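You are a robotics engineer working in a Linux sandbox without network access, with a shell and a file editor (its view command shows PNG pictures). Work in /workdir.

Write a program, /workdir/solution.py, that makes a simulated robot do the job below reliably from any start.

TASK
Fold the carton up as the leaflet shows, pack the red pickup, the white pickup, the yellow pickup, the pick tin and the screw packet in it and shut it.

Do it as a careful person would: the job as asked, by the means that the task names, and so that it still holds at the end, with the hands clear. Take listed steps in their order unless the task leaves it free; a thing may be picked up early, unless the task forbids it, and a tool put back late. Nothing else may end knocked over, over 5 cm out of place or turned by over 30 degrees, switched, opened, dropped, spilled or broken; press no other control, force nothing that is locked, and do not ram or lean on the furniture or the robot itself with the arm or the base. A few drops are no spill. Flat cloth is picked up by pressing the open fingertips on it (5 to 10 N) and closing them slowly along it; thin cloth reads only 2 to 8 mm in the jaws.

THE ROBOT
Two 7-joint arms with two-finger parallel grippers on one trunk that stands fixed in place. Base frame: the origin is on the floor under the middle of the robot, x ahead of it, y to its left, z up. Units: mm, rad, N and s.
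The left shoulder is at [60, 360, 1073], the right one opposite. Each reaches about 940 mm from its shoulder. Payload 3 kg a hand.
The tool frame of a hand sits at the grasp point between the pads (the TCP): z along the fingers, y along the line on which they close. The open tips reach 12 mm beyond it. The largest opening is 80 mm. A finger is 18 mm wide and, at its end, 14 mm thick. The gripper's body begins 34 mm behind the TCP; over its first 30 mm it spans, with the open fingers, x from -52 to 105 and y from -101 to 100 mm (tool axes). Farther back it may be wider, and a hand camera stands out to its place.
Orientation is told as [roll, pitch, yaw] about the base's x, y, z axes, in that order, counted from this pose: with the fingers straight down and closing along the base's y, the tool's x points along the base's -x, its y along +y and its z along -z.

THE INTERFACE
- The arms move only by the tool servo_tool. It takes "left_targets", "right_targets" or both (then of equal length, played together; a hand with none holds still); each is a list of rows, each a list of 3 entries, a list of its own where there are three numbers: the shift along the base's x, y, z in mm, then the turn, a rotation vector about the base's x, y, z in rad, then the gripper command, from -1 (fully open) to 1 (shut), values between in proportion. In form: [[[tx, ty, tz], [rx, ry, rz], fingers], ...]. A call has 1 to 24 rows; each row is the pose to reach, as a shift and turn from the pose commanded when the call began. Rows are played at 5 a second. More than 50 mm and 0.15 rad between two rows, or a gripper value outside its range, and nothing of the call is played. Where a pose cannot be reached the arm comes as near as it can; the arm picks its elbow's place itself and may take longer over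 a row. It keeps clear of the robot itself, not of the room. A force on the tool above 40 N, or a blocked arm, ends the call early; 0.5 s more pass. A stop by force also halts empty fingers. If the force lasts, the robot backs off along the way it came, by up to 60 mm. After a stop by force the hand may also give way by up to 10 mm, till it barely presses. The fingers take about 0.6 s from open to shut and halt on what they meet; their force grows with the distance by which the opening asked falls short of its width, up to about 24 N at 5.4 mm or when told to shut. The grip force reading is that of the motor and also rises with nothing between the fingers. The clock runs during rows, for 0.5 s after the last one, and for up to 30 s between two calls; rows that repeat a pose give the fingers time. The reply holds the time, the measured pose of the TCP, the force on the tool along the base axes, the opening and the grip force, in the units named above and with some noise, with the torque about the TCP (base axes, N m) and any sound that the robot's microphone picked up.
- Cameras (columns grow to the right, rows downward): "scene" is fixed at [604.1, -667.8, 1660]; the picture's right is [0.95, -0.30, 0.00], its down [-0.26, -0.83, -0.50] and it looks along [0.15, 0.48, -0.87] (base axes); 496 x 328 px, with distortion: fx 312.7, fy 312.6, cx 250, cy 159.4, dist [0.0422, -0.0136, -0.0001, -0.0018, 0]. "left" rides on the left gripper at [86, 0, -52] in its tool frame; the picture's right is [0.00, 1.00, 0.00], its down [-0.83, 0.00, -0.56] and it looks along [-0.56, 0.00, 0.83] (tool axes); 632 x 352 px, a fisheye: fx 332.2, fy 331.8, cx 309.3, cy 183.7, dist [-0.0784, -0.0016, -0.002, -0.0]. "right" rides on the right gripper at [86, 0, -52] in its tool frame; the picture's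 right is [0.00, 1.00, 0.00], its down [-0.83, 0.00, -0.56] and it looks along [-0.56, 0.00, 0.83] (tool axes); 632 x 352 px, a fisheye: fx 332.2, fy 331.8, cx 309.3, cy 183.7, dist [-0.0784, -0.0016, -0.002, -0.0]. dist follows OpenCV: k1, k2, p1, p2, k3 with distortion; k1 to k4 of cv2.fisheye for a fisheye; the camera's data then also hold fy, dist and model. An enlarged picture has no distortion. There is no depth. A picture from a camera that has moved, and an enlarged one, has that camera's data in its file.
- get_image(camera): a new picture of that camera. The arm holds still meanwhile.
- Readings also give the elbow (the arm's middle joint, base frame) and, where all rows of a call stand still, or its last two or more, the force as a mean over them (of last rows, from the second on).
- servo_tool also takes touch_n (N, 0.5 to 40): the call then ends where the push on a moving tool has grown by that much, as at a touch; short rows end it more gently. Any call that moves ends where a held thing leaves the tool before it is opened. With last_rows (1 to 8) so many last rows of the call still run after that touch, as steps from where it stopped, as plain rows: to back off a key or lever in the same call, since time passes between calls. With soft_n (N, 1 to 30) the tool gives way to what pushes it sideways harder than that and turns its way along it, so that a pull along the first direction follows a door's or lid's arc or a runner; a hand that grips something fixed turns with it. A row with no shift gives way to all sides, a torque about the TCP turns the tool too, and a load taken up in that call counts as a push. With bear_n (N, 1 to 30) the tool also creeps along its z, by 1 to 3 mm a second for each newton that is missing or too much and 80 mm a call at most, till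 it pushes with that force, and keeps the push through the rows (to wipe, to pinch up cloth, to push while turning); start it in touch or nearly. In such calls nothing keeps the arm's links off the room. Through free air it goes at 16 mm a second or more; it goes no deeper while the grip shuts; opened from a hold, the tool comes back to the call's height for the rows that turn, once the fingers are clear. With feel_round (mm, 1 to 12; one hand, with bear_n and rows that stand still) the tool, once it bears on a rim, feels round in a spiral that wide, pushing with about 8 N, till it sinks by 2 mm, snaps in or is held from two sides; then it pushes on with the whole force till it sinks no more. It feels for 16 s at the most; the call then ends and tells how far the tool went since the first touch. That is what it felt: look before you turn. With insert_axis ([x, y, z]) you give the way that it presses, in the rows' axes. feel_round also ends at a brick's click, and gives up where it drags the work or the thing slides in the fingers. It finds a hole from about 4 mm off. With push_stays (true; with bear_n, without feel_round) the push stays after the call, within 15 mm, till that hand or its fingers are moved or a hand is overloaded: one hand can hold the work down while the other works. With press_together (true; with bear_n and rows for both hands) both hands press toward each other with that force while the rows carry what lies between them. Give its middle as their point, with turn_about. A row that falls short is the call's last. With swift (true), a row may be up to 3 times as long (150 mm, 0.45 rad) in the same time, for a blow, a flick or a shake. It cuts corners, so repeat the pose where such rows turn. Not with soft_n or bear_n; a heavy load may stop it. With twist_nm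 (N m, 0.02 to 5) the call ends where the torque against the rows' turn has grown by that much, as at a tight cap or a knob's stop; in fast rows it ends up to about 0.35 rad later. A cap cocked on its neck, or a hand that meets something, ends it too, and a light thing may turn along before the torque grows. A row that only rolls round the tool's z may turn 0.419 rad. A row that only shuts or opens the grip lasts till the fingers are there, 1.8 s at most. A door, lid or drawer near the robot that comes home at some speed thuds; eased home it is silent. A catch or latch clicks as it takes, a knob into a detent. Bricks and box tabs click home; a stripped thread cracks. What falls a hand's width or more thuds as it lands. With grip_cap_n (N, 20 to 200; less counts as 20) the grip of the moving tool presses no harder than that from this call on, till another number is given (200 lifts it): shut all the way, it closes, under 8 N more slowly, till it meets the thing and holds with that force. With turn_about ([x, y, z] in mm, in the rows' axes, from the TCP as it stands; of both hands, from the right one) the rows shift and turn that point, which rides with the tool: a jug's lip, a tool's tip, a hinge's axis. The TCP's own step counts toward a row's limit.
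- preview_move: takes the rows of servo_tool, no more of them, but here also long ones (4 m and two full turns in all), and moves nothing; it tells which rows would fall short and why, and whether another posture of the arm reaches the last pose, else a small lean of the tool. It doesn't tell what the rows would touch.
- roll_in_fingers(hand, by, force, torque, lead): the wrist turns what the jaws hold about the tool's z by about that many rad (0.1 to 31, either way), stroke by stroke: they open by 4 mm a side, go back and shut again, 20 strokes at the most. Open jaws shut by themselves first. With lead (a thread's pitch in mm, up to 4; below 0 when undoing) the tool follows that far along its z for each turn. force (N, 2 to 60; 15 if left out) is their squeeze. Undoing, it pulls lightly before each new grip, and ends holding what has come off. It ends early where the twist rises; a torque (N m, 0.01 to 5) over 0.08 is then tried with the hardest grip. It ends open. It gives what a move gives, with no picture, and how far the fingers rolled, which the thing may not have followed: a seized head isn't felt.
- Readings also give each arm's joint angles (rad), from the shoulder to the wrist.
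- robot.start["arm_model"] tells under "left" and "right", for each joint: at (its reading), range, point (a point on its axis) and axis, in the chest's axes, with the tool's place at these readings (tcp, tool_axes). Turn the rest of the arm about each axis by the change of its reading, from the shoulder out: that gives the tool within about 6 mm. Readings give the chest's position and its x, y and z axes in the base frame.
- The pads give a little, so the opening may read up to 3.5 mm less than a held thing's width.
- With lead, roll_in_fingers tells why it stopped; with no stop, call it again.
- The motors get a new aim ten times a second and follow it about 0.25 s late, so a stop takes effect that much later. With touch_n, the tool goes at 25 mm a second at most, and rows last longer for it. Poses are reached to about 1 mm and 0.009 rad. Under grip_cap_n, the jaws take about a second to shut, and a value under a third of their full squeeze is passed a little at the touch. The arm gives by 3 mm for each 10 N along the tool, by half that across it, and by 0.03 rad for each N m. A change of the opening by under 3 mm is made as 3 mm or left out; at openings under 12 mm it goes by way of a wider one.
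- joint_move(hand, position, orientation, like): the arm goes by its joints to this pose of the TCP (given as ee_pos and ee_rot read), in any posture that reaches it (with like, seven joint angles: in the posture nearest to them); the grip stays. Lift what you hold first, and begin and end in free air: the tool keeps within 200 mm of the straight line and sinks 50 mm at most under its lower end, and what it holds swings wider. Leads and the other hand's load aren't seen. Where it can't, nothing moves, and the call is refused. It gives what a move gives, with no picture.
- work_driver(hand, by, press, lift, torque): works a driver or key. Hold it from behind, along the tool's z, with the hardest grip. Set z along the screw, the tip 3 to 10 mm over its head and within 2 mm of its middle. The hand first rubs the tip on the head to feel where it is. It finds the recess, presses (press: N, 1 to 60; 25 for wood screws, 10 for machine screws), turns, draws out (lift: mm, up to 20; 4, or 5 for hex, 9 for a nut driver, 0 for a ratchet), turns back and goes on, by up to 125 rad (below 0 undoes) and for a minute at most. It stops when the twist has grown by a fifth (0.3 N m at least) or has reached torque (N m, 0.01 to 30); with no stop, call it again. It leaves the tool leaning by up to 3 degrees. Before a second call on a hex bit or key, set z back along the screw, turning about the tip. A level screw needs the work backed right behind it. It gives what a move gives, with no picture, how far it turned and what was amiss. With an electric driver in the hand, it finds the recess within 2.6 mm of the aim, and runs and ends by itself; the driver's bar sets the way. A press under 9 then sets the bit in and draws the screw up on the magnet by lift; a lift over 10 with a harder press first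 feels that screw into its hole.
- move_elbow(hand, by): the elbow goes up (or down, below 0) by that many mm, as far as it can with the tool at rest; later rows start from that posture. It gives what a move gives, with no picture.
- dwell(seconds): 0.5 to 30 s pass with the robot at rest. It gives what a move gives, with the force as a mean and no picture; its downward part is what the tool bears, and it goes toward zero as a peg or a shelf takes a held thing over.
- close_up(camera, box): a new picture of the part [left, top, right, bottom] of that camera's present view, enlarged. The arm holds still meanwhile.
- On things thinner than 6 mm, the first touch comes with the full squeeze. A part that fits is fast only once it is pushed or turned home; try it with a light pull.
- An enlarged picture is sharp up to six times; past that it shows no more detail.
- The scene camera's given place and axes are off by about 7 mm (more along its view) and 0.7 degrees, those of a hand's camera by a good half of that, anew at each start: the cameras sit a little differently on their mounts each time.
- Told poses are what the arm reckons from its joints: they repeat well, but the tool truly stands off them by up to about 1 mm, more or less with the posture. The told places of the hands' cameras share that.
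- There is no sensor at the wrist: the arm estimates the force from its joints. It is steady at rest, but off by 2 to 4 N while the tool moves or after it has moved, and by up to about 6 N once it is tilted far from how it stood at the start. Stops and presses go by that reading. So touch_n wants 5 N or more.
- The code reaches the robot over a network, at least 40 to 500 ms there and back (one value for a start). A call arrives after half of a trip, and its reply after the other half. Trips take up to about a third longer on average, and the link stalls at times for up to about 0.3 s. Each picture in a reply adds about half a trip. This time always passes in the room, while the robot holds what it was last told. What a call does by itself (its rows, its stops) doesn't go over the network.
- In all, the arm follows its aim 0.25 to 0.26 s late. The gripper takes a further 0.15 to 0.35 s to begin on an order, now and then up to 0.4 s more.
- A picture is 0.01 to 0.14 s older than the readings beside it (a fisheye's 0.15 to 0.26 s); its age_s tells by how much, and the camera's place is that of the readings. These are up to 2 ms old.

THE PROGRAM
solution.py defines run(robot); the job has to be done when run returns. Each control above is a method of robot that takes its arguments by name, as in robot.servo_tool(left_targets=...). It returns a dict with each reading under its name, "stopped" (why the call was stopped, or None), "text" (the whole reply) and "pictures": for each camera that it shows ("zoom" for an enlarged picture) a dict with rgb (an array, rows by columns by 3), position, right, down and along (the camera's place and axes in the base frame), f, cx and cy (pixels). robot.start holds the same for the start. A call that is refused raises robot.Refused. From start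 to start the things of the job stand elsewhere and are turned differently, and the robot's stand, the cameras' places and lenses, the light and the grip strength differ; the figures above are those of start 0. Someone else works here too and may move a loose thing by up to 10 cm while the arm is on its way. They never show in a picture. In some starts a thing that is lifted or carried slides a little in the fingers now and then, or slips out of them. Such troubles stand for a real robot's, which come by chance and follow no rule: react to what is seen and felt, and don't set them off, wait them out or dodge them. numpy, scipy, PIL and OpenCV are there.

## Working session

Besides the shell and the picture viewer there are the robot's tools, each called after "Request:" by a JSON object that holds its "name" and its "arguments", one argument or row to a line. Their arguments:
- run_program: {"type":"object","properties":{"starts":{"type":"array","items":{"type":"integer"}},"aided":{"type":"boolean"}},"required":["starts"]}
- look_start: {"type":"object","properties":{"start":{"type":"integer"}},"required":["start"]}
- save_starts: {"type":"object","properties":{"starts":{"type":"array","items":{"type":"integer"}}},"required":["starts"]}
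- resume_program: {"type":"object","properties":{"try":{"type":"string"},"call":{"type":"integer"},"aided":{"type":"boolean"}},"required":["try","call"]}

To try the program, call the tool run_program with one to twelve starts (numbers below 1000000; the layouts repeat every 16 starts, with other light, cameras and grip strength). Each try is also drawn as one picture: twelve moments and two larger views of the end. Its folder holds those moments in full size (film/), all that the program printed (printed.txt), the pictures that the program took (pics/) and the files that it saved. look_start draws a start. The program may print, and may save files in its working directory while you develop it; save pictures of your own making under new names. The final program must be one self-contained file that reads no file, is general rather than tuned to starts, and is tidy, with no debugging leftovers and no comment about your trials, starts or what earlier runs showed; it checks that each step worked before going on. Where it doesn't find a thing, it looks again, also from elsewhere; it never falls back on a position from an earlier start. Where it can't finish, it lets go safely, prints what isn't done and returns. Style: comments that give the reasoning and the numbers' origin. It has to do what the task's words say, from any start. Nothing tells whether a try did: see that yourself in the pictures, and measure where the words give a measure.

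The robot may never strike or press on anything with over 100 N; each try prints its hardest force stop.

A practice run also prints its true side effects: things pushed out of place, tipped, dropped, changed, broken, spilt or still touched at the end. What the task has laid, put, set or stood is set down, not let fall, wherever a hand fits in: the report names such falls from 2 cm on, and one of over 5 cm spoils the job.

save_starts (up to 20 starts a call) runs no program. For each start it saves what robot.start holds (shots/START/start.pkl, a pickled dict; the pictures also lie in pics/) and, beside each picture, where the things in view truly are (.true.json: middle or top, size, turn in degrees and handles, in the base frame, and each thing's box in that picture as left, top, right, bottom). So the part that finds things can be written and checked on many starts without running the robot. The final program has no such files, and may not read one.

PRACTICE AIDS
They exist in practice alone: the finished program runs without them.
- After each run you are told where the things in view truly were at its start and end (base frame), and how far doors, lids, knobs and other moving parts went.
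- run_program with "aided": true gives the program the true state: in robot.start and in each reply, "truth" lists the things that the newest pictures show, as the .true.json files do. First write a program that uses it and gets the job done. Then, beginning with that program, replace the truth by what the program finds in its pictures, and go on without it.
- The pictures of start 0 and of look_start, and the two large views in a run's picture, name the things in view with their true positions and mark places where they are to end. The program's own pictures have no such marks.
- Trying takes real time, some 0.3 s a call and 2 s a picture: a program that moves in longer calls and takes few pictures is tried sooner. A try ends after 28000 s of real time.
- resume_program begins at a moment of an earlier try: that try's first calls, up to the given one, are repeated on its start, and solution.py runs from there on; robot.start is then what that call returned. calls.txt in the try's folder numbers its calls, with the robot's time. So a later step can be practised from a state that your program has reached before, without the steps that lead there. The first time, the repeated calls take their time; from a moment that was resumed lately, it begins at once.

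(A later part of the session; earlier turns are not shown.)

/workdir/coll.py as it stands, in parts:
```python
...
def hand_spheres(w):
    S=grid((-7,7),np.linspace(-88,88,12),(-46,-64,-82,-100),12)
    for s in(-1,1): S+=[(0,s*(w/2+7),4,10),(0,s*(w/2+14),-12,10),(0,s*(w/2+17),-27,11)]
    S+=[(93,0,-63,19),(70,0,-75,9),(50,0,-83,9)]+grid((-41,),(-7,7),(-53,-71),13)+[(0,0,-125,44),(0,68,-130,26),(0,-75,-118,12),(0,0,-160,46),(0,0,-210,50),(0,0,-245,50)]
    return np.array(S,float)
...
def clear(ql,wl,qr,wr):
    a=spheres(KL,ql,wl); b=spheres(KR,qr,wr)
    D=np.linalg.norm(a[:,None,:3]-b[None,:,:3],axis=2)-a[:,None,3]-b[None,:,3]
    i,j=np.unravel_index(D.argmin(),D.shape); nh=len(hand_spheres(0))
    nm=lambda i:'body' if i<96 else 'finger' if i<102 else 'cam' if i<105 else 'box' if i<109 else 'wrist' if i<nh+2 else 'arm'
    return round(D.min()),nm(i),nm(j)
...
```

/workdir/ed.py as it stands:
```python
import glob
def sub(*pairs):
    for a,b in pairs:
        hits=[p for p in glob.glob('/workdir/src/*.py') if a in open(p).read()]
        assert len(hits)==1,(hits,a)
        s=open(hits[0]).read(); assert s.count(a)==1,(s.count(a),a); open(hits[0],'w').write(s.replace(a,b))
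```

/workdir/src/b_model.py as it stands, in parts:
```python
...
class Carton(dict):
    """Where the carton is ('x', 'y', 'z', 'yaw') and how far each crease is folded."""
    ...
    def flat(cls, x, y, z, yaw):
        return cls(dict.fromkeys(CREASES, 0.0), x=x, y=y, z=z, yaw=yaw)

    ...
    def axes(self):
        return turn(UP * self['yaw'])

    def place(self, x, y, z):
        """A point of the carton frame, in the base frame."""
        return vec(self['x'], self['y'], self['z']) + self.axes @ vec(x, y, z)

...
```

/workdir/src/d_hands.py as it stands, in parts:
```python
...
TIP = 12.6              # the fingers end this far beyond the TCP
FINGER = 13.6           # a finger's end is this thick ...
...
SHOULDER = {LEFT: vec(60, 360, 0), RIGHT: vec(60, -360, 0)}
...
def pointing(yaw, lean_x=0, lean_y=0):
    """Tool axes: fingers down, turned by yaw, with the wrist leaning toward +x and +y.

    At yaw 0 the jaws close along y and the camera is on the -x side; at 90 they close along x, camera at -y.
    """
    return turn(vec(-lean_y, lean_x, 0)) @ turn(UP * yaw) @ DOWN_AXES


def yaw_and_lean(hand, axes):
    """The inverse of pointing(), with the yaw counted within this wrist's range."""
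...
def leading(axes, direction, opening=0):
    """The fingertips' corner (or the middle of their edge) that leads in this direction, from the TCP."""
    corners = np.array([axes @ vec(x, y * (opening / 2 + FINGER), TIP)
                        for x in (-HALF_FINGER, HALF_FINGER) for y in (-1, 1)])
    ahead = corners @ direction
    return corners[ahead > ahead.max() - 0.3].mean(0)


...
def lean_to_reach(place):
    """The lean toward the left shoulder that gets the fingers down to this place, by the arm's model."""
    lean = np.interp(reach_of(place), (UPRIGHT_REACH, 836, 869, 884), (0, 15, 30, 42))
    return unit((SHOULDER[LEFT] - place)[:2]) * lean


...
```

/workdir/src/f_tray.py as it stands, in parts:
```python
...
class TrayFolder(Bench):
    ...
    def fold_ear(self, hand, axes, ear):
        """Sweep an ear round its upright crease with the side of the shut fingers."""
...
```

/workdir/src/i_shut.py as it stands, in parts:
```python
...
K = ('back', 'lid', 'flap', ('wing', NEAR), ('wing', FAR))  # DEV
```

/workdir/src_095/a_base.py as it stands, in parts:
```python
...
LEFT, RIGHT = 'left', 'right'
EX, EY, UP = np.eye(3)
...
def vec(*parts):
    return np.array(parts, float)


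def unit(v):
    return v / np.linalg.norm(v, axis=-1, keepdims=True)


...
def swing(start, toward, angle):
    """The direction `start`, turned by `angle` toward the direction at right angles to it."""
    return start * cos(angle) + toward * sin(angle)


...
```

```bash
cd /workdir; cat kin.py coll.py; tail -5 solution.py
```

```text
import pickle, numpy as np, math
from lib0 import *
class Kin:
    def __init__(s,m,chest=(0,0,1073)):
        s.q0=np.array(m['at']); s.rng=np.array(m['range']); s.pt=np.array(m['point'])+chest; a=np.array(m['axis']); s.ax=a/np.linalg.norm(a,axis=1)[:,None]
        s.tcp=np.array(m['tcp'])+chest; s.Rt=np.array(m['tool_axes']).T
        s.K=[np.array([[0,-a[2],a[1]],[a[2],0,-a[0]],[-a[1],a[0],0]]) for a in s.ax]
    def fk(s,q):
        R=np.eye(3); t=np.zeros(3); P=[];A=[]
        for i in range(7):
            P.append(R@s.pt[i]+t); A.append(R@s.ax[i]); d=q[i]-s.q0[i]
            Q=np.eye(3)+math.sin(d)*s.K[i]+(1-math.cos(d))*s.K[i]@s.K[i]
            t=t+R@(s.pt[i]-Q@s.pt[i]); R=R@Q
        return R@s.tcp+t,R@s.Rt,np.array(P),np.array(A)
    def ik(s,p,R,q=None,n=80,q3=.1):
        q=s.q0.copy() if q is None else np.array(q,float)
        for _ in range(n):
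            x,Q,P,A=s.fk(q); E=R@Q.T
            e=np.r_[p-x,300*Rot.from_matrix(E).as_rotvec()]
            if np.linalg.norm(e)<.3 and abs(q[2]-q3)<.05: break
            J=np.vstack([np.cross(A,x-P).T,300*A.T])
            J=np.vstack([J,[0,0,15,0,0,0,0]]); dq=np.linalg.solve(J.T@J+30*np.eye(7),J.T@np.r_[e,15*(q3-q[2])]); dq*=min(1,.3/np.abs(dq).max())
            q=np.clip(q+dq,s.rng[:,0]+.02,s.rng[:,1]-.02)
        return q,np.linalg.norm(e)
d=pickle.load(open('/workdir/shots/0/start.pkl','rb'))
KL=Kin(d['arm_model']['left']); KR=Kin(d['arm_model']['right'])
if __name__=='__main__':
    for tilt in (0,15,30,45,60):
        out=[]
        for az in (-45,):
          dv=np.array([math.cos(math.radians(az)),math.sin(math.radians(az)),0])
          R=Rz(az)@Ry(-tilt)@R0
          best=0;q=None
          for r in range(700,1000,10):
            q,e=KL.ik(np.array([60,360,755.])+r*dv,R,q)
            if e<1: best=r; qq=q
          print(tilt,best,qq.round(2))
from kin import *
def grid(xs,ys,zs,r): return [(x,y,z,r) for x in xs for y in ys for z in zs]
def hand_spheres(w):
    S=grid((-7,7),np.linspace(-88,88,12),(-46,-64,-82,-100),12)
    for s in(-1,1): S+=[(0,s*(w/2+7),4,10),(0,s*(w/2+14),-12,10),(0,s*(w/2+17),-27,11)]
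    S+=[(93,0,-63,19),(70,0,-75,9),(50,0,-83,9)]+grid((-41,),(-7,7),(-53,-71),13)+[(0,0,-125,44),(0,68,-130,26),(0,-75,-118,12),(0,0,-160,46),(0,0,-210,50),(0,0,-245,50)]
    return np.array(S,float)
def spheres(K,q,w):
    x,R,P,Ax=K.fk(q); S=hand_spheres(w); out=[np.c_[x+S[:,:3]@R.T,S[:,3]]]
    wr,el,sh=P[4],P[3],P[0]; a5=Ax[4]*np.sign(Ax[4]@(wr-el)); a6=Ax[5]
    ex=[np.r_[wr,56],np.r_[wr+a6*80,48]]
    for t in np.linspace(0,1,8): ex.append(np.r_[wr-a5*(40+260*t)+a6*(70*max(0,1-t*1.4)),42+20*min(1,t*1.4)])
    for t in np.linspace(0,1,6): ex.append(np.r_[el+(sh-el)*t,75])
    return np.vstack(out+[np.array(ex)])
def clear(ql,wl,qr,wr):
    a=spheres(KL,ql,wl); b=spheres(KR,qr,wr)
    D=np.linalg.norm(a[:,None,:3]-b[None,:,:3],axis=2)-a[:,None,3]-b[None,:,3]
    i,j=np.unravel_index(D.argmin(),D.shape); nh=len(hand_spheres(0))
    nm=lambda i:'body' if i<96 else 'finger' if i<102 else 'cam' if i<105 else 'box' if i<109 else 'wrist' if i<nh+2 else 'arm'
    return round(D.min()),nm(i),nm(j)
def ikp(K,p,R):
    """start from a posture aimed at the target, elbow up"""
    sh=K.pt[0]; az=math.atan2(p[1]-sh[1],p[0]-sh[0]); best=None
    for q7 in (0,-2.5,1.5):
        q=np.array([az*K.ax[0][2],.7,0,1.5,0,.9,q7]); q,e=K.ik(p,R,q)
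        if best is None or e<best[1]-.5: best=(q,e)
    return best
def check(pl,Rl,wl,pr,Rr,wr,tag=''):
    ql,el=ikp(KL,pl,Rl); qr,er=ikp(KR,pr,Rr)
    print(tag,'errL %.0f errR %.0f'%(el,er),'q4 %.2f %.2f q7 %.2f %.2f'%(ql[3],qr[3],ql[6],qr[6]),clear(ql,wl,qr,wr))
    return Dev
def run(robot):
    trace('fold_ear',2,'Sn Sf FEn FEf BEn BEf')
    j=dev(Try)(robot); j.stages("survey lay_blank calibrate_left fold_sides fold_ears stand_sides end")
    pickle.dump(0,open('done.pkl','wb')); print('-'*300)
```

```bash
cd /workdir; cat > t6.py <<'F'
import glob,itertools,numpy as np,coll,kin,sys
from multiprocessing import Pool
src=''.join(open(f).read() for f in sorted(glob.glob('/workdir/src/[a-j]_*.py'))); N={}; exec(compile(src,'sol','exec'),N); globals().update(N)
def sweep(c,axes):
    crease=c.place(91,84,0); straight,inward=c.axes[:,1],-c.axes[:,0]
    corners=np.array([axes@vec(x,y,z) for x in(-9,9) for y in(-FINGER,FINGER) for z in(-5,TIP)])
    for angle,gap in((-9,14),(20,0),(45,0),(70,0),(100,0),(140,0)):
        way=swing(straight,inward,angle+90); sh=np.exp(corners@way/1.5); t=sh@corners/sh.sum()
        p=crease+swing(straight,inward,angle)*np.interp(angle,(40,90,140),(45,33,38))-way*(gap+1.5)-t
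        yield vec(*p[:2],740+np.interp(angle,(40,100,108,135),(14,29,29,13))-leading(axes,-UP)[2])
def ik(K,h,p,R):
    side=1 if h==RIGHT else -1; x,y,_=p-SHOULDER[h]; hd=math.atan2(y,x); yaw=math.radians(yaw_and_lean(h,R)[0])
    return K.ik(p,R,vec(side*hd,.8,.1,1.7,0,.7,side*(hd-yaw)),40)
def ev(a):
    (pt,ang,op),ra=a; worst=(99,); err=0; low=99
    for xy in((591,-172),(591,-280),(640,-261)):
        c=Carton.flat(*xy,740,0); A=pointing(*ang); pl=c.place(*pt,3)-leading(A,-UP,op)
        ql,e=ik(kin.KL,LEFT,pl,A); err=max(err,e); B=pointing(*ra)
        S=coll.hand_spheres(op); P=pl+S[:,:3]@A.T-c.place(0,0,0); m=P[:,1]+S[:,3]>205
        m[96:102]=False
        if m.any(): low=min(low,(P[m,2]-S[m,3]).min())
        for p in sweep(c,B):
            qr,e=ik(kin.KR,RIGHT,p,B); err=max(err,e); worst=min(worst,coll.clear(ql,op,qr,0)+(round(qr[6],1),))
    return worst,round(err),round(low),a
holds=[((-15,158),(-45,-8,8),50),((-20,158),(-45,-12,12),50),((-30,152),(-20,-14,5),50),((-40,150),(0,-18,0),56),((-25,155),(-30,-14,8),50),((0,163),(-90,0,13),80),((-15,158),(-60,-8,13),50)]
rs=[(y,lx,ly) for y in(90,120,135,150,180) for lx,ly in((4,0),(4,-8),(8,-8),(4,-15))]
if __name__=='__main__':
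    R=Pool(8).map(ev,list(itertools.product(holds,rs)))
    for h in holds:
        for r in sorted([r for r in R if r[3][0]==h],key=lambda r:-r[0][0])[:6]: print(r)
        print()
F
nproc; time python t6.py
```

```text
2
((-37, 'wrist', 'wrist', np.float64(-1.6)), 0, 42, (((-15, 158), (-45, -8, 8), 50), (90, 4, -15)))
((-40, 'wrist', 'wrist', np.float64(-2.4)), 0, 42, (((-15, 158), (-45, -8, 8), 50), (135, 4, -15)))
((-40, 'wrist', 'wrist', np.float64(-2.7)), 0, 42, (((-15, 158), (-45, -8, 8), 50), (150, 4, -15)))
((-41, 'wrist', 'wrist', np.float64(-1.4)), 0, 42, (((-15, 158), (-45, -8, 8), 50), (90, 8, -8)))
((-44, 'wrist', 'wrist', np.float64(-3.1)), 0, 42, (((-15, 158), (-45, -8, 8), 50), (180, 4, -15)))
((-45, 'wrist', 'wrist', np.float64(-2.0)), 0, 42, (((-15, 158), (-45, -8, 8), 50), (120, 4, -15)))

((-12, 'wrist', 'wrist', np.float64(-2.4)), 0, 32, (((-20, 158), (-45, -12, 12), 50), (135, 4, -15)))
((-12, 'wrist', 'wrist', np.float64(-2.7)), 0, 32, (((-20, 158), (-45, -12, 12), 50), (150, 4, -15)))
((-13, 'box', 'body', np.float64(-1.3)), 0, 32, (((-20, 158), (-45, -12, 12), 50), (90, 8, -8)))
((-13, 'box', 'body', np.float64(-1.6)), 0, 32, (((-20, 158), (-45, -12, 12), 50), (90, 4, -15)))
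((-16, 'wrist', 'wrist', np.float64(-3.1)), 0, 32, (((-20, 158), (-45, -12, 12), 50), (180, 4, -15)))
((-17, 'wrist', 'wrist', np.float64(-2.0)), 0, 32, (((-20, 158), (-45, -12, 12), 50), (120, 4, -15)))

((-17, 'wrist', 'wrist', np.float64(-1.4)), 0, 36, (((-30, 152), (-20, -14, 5), 50), (90, 4, -15)))
((-19, 'wrist', 'arm', np.float64(-2.9)), 0, 36, (((-30, 152), (-20, -14, 5), 50), (180, 8, -8)))
((-20, 'wrist', 'wrist', np.float64(-1.5)), 0, 36, (((-30, 152), (-20, -14, 5), 50), (90, 8, -8)))
((-21, 'wrist', 'wrist', np.float64(-1.8)), 0, 36, (((-30, 152), (-20, -14, 5), 50), (120, 8, -8)))
((-22, 'wrist', 'wrist', np.float64(-2.1)), 0, 36, (((-30, 152), (-20, -14, 5), 50), (135, 8, -8)))
((-22, 'wrist', 'wrist', np.float64(-2.2)), 0, 36, (((-30, 152), (-20, -14, 5), 50), (135, 4, -15)))

((-4, 'wrist', 'wrist', np.float64(-2.1)), 0, 47, (((-40, 150), (0, -18, 0), 56), (135, 8, -8)))
((-4, 'wrist', 'wrist', np.float64(-2.9)), 0, 47, (((-40, 150), (0, -18, 0), 56), (180, 8, -8)))
((-5, 'wrist', 'arm', np.float64(-1.9)), 0, 47, (((-40, 150), (0, -18, 0), 56), (120, 8, -8)))
((-5, 'wrist', 'wrist', np.float64(-1.9)), 0, 47, (((-40, 150), (0, -18, 0), 56), (120, 4, -15)))
((-5, 'wrist', 'wrist', np.float64(-3.0)), 0, 47, (((-40, 150), (0, -18, 0), 56), (180, 4, -15)))
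((-6, 'wrist', 'wrist', np.float64(-2.2)), 0, 47, (((-40, 150), (0, -18, 0), 56), (135, 4, -15)))

((-14, 'wrist', 'wrist', np.float64(-1.5)), 0, 33, (((-25, 155), (-30, -14, 8), 50), (90, 8, -8)))
((-14, 'box', 'body', np.float64(-1.6)), 0, 33, (((-25, 155), (-30, -14, 8), 50), (90, 4, -15)))
((-15, 'wrist', 'wrist', np.float64(-2.3)), 0, 33, (((-25, 155), (-30, -14, 8), 50), (135, 4, -15)))
((-17, 'wrist', 'wrist', np.float64(-2.6)), 0, 33, (((-25, 155), (-30, -14, 8), 50), (150, 4, -15)))
((-17, 'wrist', 'wrist', np.float64(-2.8)), 0, 33, (((-25, 155), (-30, -14, 8), 50), (180, 8, -8)))
((-18, 'wrist', 'wrist', np.float64(-3.0)), 0, 33, (((-25, 155), (-30, -14, 8), 50), (180, 4, -15)))

((-36, 'wrist', 'wrist', np.float64(-2.4)), 0, 39, (((0, 163), (-90, 0, 13), 80), (135, 4, -15)))
((-39, 'wrist', 'wrist', np.float64(-2.6)), 0, 39, (((0, 163), (-90, 0, 13), 80), (150, 4, -15)))
((-40, 'wrist', 'wrist', np.float64(-1.6)), 0, 39, (((0, 163), (-90, 0, 13), 80), (90, 4, -15)))
((-41, 'wrist', 'wrist', np.float64(-2.1)), 0, 39, (((0, 163), (-90, 0, 13), 80), (120, 4, -15)))
((-45, 'wrist', 'wrist', np.float64(-2.2)), 0, 39, (((0, 163), (-90, 0, 13), 80), (135, 8, -8)))
((-46, 'wrist', 'wrist', np.float64(-3.1)), 0, 39, (((0, 163), (-90, 0, 13), 80), (180, 4, -15)))

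((-20, 'wrist', 'wrist', np.float64(-2.4)), 0, 35, (((-15, 158), (-60, -8, 13), 50), (135, 4, -15)))
((-20, 'wrist', 'wrist', np.float64(-2.6)), 0, 35, (((-15, 158), (-60, -8, 13), 50), (150, 4, -15)))
((-22, 'wrist', 'wrist', np.float64(-1.6)), 0, 35, (((-15, 158), (-60, -8, 13), 50), (90, 4, -15)))
((-24, 'wrist', 'wrist', np.float64(-2.1)), 0, 35, (((-15, 158), (-60, -8, 13), 50), (120, 4, -15)))
((-27, 'wrist', 'wrist', np.float64(-3.1)), 0, 35, (((-15, 158), (-60, -8, 13), 50), (180, 4, -15)))
((-28, 'wrist', 'wrist', np.float64(-2.4)), 0, 35, (((-15, 158), (-60, -8, 13), 50), (150, 8, -8)))

real	0m2.586s
user	0m4.814s
sys	0m0.111s
```

```bash
cd /workdir; cat > t7.py <<'F'
from t6 import *
def ev(a):
    (pt,ang,op),(yaw,least)=a; worst=(99,); err=0; q7=0
    for xy in((591,-172),(591,-280),(640,-261)):
        c=Carton.flat(*xy,740,0); A=pointing(*ang); pr=c.place(*pt,50)-leading(A,-UP,op)
        qr,e=ik(kin.KR,RIGHT,pr,A); err=max(err,e)
        P=c.place(128,130,0); l=lean_to_reach(P); l=unit((SHOULDER[LEFT]-P)[:2])*max(np.linalg.norm(l),least); B=pointing(yaw,*l)
        for p in sweep(c,B):
            ql,e=ik(kin.KL,LEFT,p,B); err=max(err,e); worst=min(worst,coll.clear(ql,0,qr,op)+(round(float(ql[6]),1),round(float(qr[6]),1)))
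    return worst,round(err),a
holds=[((93,y),(yaw,lx,0),op) for y,op in((-35,60),(-45,40)) for yaw in(0,180) for lx in(0,8,14)]+[((93,-60),(90,0,-15),0),((93,-60),(0,6,-15),0)]
rs=[(135,17),(135,22),(-90,17),(-45,17)]
if __name__=='__main__':
    for h in holds:
        for r in rs: print(ev((h,r)))
        print()
F
python t7.py
```

```text
((-28, 'wrist', 'wrist', -3.0, 0.1), 0, (((93, -35), (0, 0, 0), 60), (135, 17)))
((-25, 'cam', 'body', -3.0, 0.2), 0, (((93, -35), (0, 0, 0), 60), (135, 22)))
((-20, 'wrist', 'wrist', -0.7, 0.1), 0, (((93, -35), (0, 0, 0), 60), (-90, 17)))
((-28, 'wrist', 'wrist', 0.1, 0.1), 0, (((93, -35), (0, 0, 0), 60), (-45, 17)))

((-27, 'cam', 'body', -3.0, 0.1), 0, (((93, -35), (0, 8, 0), 60), (135, 17)))
((-27, 'cam', 'body', -3.0, 0.1), 0, (((93, -35), (0, 8, 0), 60), (135, 22)))
((-16, 'wrist', 'wrist', -0.7, 0.1), 0, (((93, -35), (0, 8, 0), 60), (-90, 17)))
((-23, 'wrist', 'wrist', 0.1, 0.1), 0, (((93, -35), (0, 8, 0), 60), (-45, 17)))

((-23, 'cam', 'body', -3.1, 0.2), 0, (((93, -35), (0, 14, 0), 60), (135, 17)))
((-23, 'cam', 'body', -3.0, 0.1), 0, (((93, -35), (0, 14, 0), 60), (135, 22)))
((-6, 'body', 'body', -0.7, 0.2), 0, (((93, -35), (0, 14, 0), 60), (-90, 17)))
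((-11, 'wrist', 'wrist', 0.1, 0.1), 0, (((93, -35), (0, 14, 0), 60), (-45, 17)))

((-28, 'wrist', 'wrist', -3.0, -3.0), 0, (((93, -35), (180, 0, 0), 60), (135, 17)))
((-25, 'cam', 'body', -3.0, -3.0), 0, (((93, -35), (180, 0, 0), 60), (135, 22)))
((-20, 'wrist', 'wrist', -0.7, -3.0), 0, (((93, -35), (180, 0, 0), 60), (-90, 17)))
((-28, 'wrist', 'wrist', 0.1, -3.0), 0, (((93, -35), (180, 0, 0), 60), (-45, 17)))

((-27, 'cam', 'body', -3.0, -3.0), 0, (((93, -35), (180, 8, 0), 60), (135, 17)))
((-27, 'cam', 'body', -3.0, -3.0), 0, (((93, -35), (180, 8, 0), 60), (135, 22)))
((-16, 'wrist', 'wrist', -0.7, -3.0), 0, (((93, -35), (180, 8, 0), 60), (-90, 17)))
((-23, 'wrist', 'wrist', 0.1, -3.0), 0, (((93, -35), (180, 8, 0), 60), (-45, 17)))

((-23, 'cam', 'body', -3.1, -2.9), 0, (((93, -35), (180, 14, 0), 60), (135, 17)))
((-23, 'cam', 'body', -3.0, -3.0), 0, (((93, -35), (180, 14, 0), 60), (135, 22)))
((-6, 'body', 'body', -0.7, -2.9), 0, (((93, -35), (180, 14, 0), 60), (-90, 17)))
((-11, 'wrist', 'wrist', 0.1, -3.0), 0, (((93, -35), (180, 14, 0), 60), (-45, 17)))

((-26, 'cam', 'body', -3.0, 0.1), 0, (((93, -45), (0, 0, 0), 40), (135, 17)))
((-26, 'cam', 'body', -3.0, 0.1), 0, (((93, -45), (0, 0, 0), 40), (135, 22)))
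((-11, 'wrist', 'wrist', -0.7, 0.1), 0, (((93, -45), (0, 0, 0), 40), (-90, 17)))
((-20, 'wrist', 'wrist', 0.1, 0.1), 0, (((93, -45), (0, 0, 0), 40), (-45, 17)))

((-25, 'cam', 'body', -3.1, 0.2), 0, (((93, -45), (0, 8, 0), 40), (135, 17)))
((-25, 'cam', 'body', -3.0, 0.1), 0, (((93, -45), (0, 8, 0), 40), (135, 22)))
((-7, 'wrist', 'wrist', -0.7, 0.1), 0, (((93, -45), (0, 8, 0), 40), (-90, 17)))
((-15, 'wrist', 'wrist', 0.1, 0.1), 0, (((93, -45), (0, 8, 0), 40), (-45, 17)))

((-23, 'cam', 'body', -3.1, 0.1), 0, (((93, -45), (0, 14, 0), 40), (135, 17)))
((-23, 'cam', 'body', -3.0, 0.1), 0, (((93, -45), (0, 14, 0), 40), (135, 22)))
((4, 'body', 'body', -0.7, 0.2), 0, (((93, -45), (0, 14, 0), 40), (-90, 17)))
((-3, 'wrist', 'wrist', 0.1, 0.1), 0, (((93, -45), (0, 14, 0), 40), (-45, 17)))

((-26, 'cam', 'body', -3.0, -3.0), 0, (((93, -45), (180, 0, 0), 40), (135, 17)))
((-26, 'cam', 'body', -3.0, -3.0), 0, (((93, -45), (180, 0, 0), 40), (135, 22)))
((-11, 'wrist', 'wrist', -0.7, -3.0), 0, (((93, -45), (180, 0, 0), 40), (-90, 17)))
((-20, 'wrist', 'wrist', 0.1, -3.0), 0, (((93, -45), (180, 0, 0), 40), (-45, 17)))

((-25, 'cam', 'body', -3.1, -2.9), 0, (((93, -45), (180, 8, 0), 40), (135, 17)))
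((-25, 'cam', 'body', -3.0, -3.0), 0, (((93, -45), (180, 8, 0), 40), (135, 22)))
((-7, 'wrist', 'wrist', -0.7, -3.0), 0, (((93, -45), (180, 8, 0), 40), (-90, 17)))
((-15, 'wrist', 'wrist', 0.1, -3.0), 0, (((93, -45), (180, 8, 0), 40), (-45, 17)))

((-23, 'cam', 'body', -3.1, -3.1), 0, (((93, -45), (180, 14, 0), 40), (135, 17)))
((-23, 'cam', 'body', -3.0, -3.1), 0, (((93, -45), (180, 14, 0), 40), (135, 22)))
((4, 'body', 'body', -0.7, -2.9), 0, (((93, -45), (180, 14, 0), 40), (-90, 17)))
((-3, 'wrist', 'wrist', 0.1, -3.1), 0, (((93, -45), (180, 14, 0), 40), (-45, 17)))

((3, 'cam', 'box', -3.1, -1.7), 0, (((93, -60), (90, 0, -15), 0), (135, 17)))
((6, 'cam', 'box', -3.0, -1.7), 0, (((93, -60), (90, 0, -15), 0), (135, 22)))
((31, 'wrist', 'wrist', -0.7, -1.9), 0, (((93, -60), (90, 0, -15), 0), (-90, 17)))
((23, 'wrist', 'wrist', 0.1, -1.9), 0, (((93, -60), (90, 0, -15), 0), (-45, 17)))

((-22, 'cam', 'body', -3.0, -0.2), 0, (((93, -60), (0, 6, -15), 0), (135, 17)))
((-22, 'cam', 'body', -3.0, -0.2), 0, (((93, -60), (0, 6, -15), 0), (135, 22)))
((27, 'body', 'body', -0.7, -0.1), 0, (((93, -60), (0, 6, -15), 0), (-90, 17)))
((14, 'box', 'body', 0.1, -0.1), 0, (((93, -60), (0, 6, -15), 0), (-45, 17)))
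```

```bash
cd /workdir; cp src_095/f_tray.py src/f_tray.py; python - <<'F'
from ed import sub
sub(("""            else:       # here the hand is turned so that its body passes the right hand, and leans to reach
                lean = lean_to_reach(self.carton.place(128, 130, 0), least=17)
                self.fold_ear(hand, pointing(self.carton['yaw'] + 135, *lean), ear, 29)""",
"""            else:       # leaning over the ear to reach it, a finger's sloping back would tip the side in; its flank won't
                lean = lean_to_reach(self.carton.place(128, 130, 0))
                self.fold_ear(hand, pointing(self.carton['yaw'] + 180, *lean), ear, 29)"""))
F
./dr Try "fold_sides fold_ears" "596 -166 0 40" "595 -288 0 -60" "645 -261 0 -30 580" "591 -230 0 0" | grep -v "fold_sides"
./mk Try "survey lay_blank calibrate_left fold_sides fold_ears stand_sides end" "trace('fold_ear',2,'Sn Sf FEn FEf BEn BEf')"
```

```text
dry 63 calls 187 s [65, -166, 0]
dry 63 calls 187 s [64, -288, 0]
dry 63 calls 187 s [65, -261, 0]
dry 63 calls 187 s [60, -230, 0]
```

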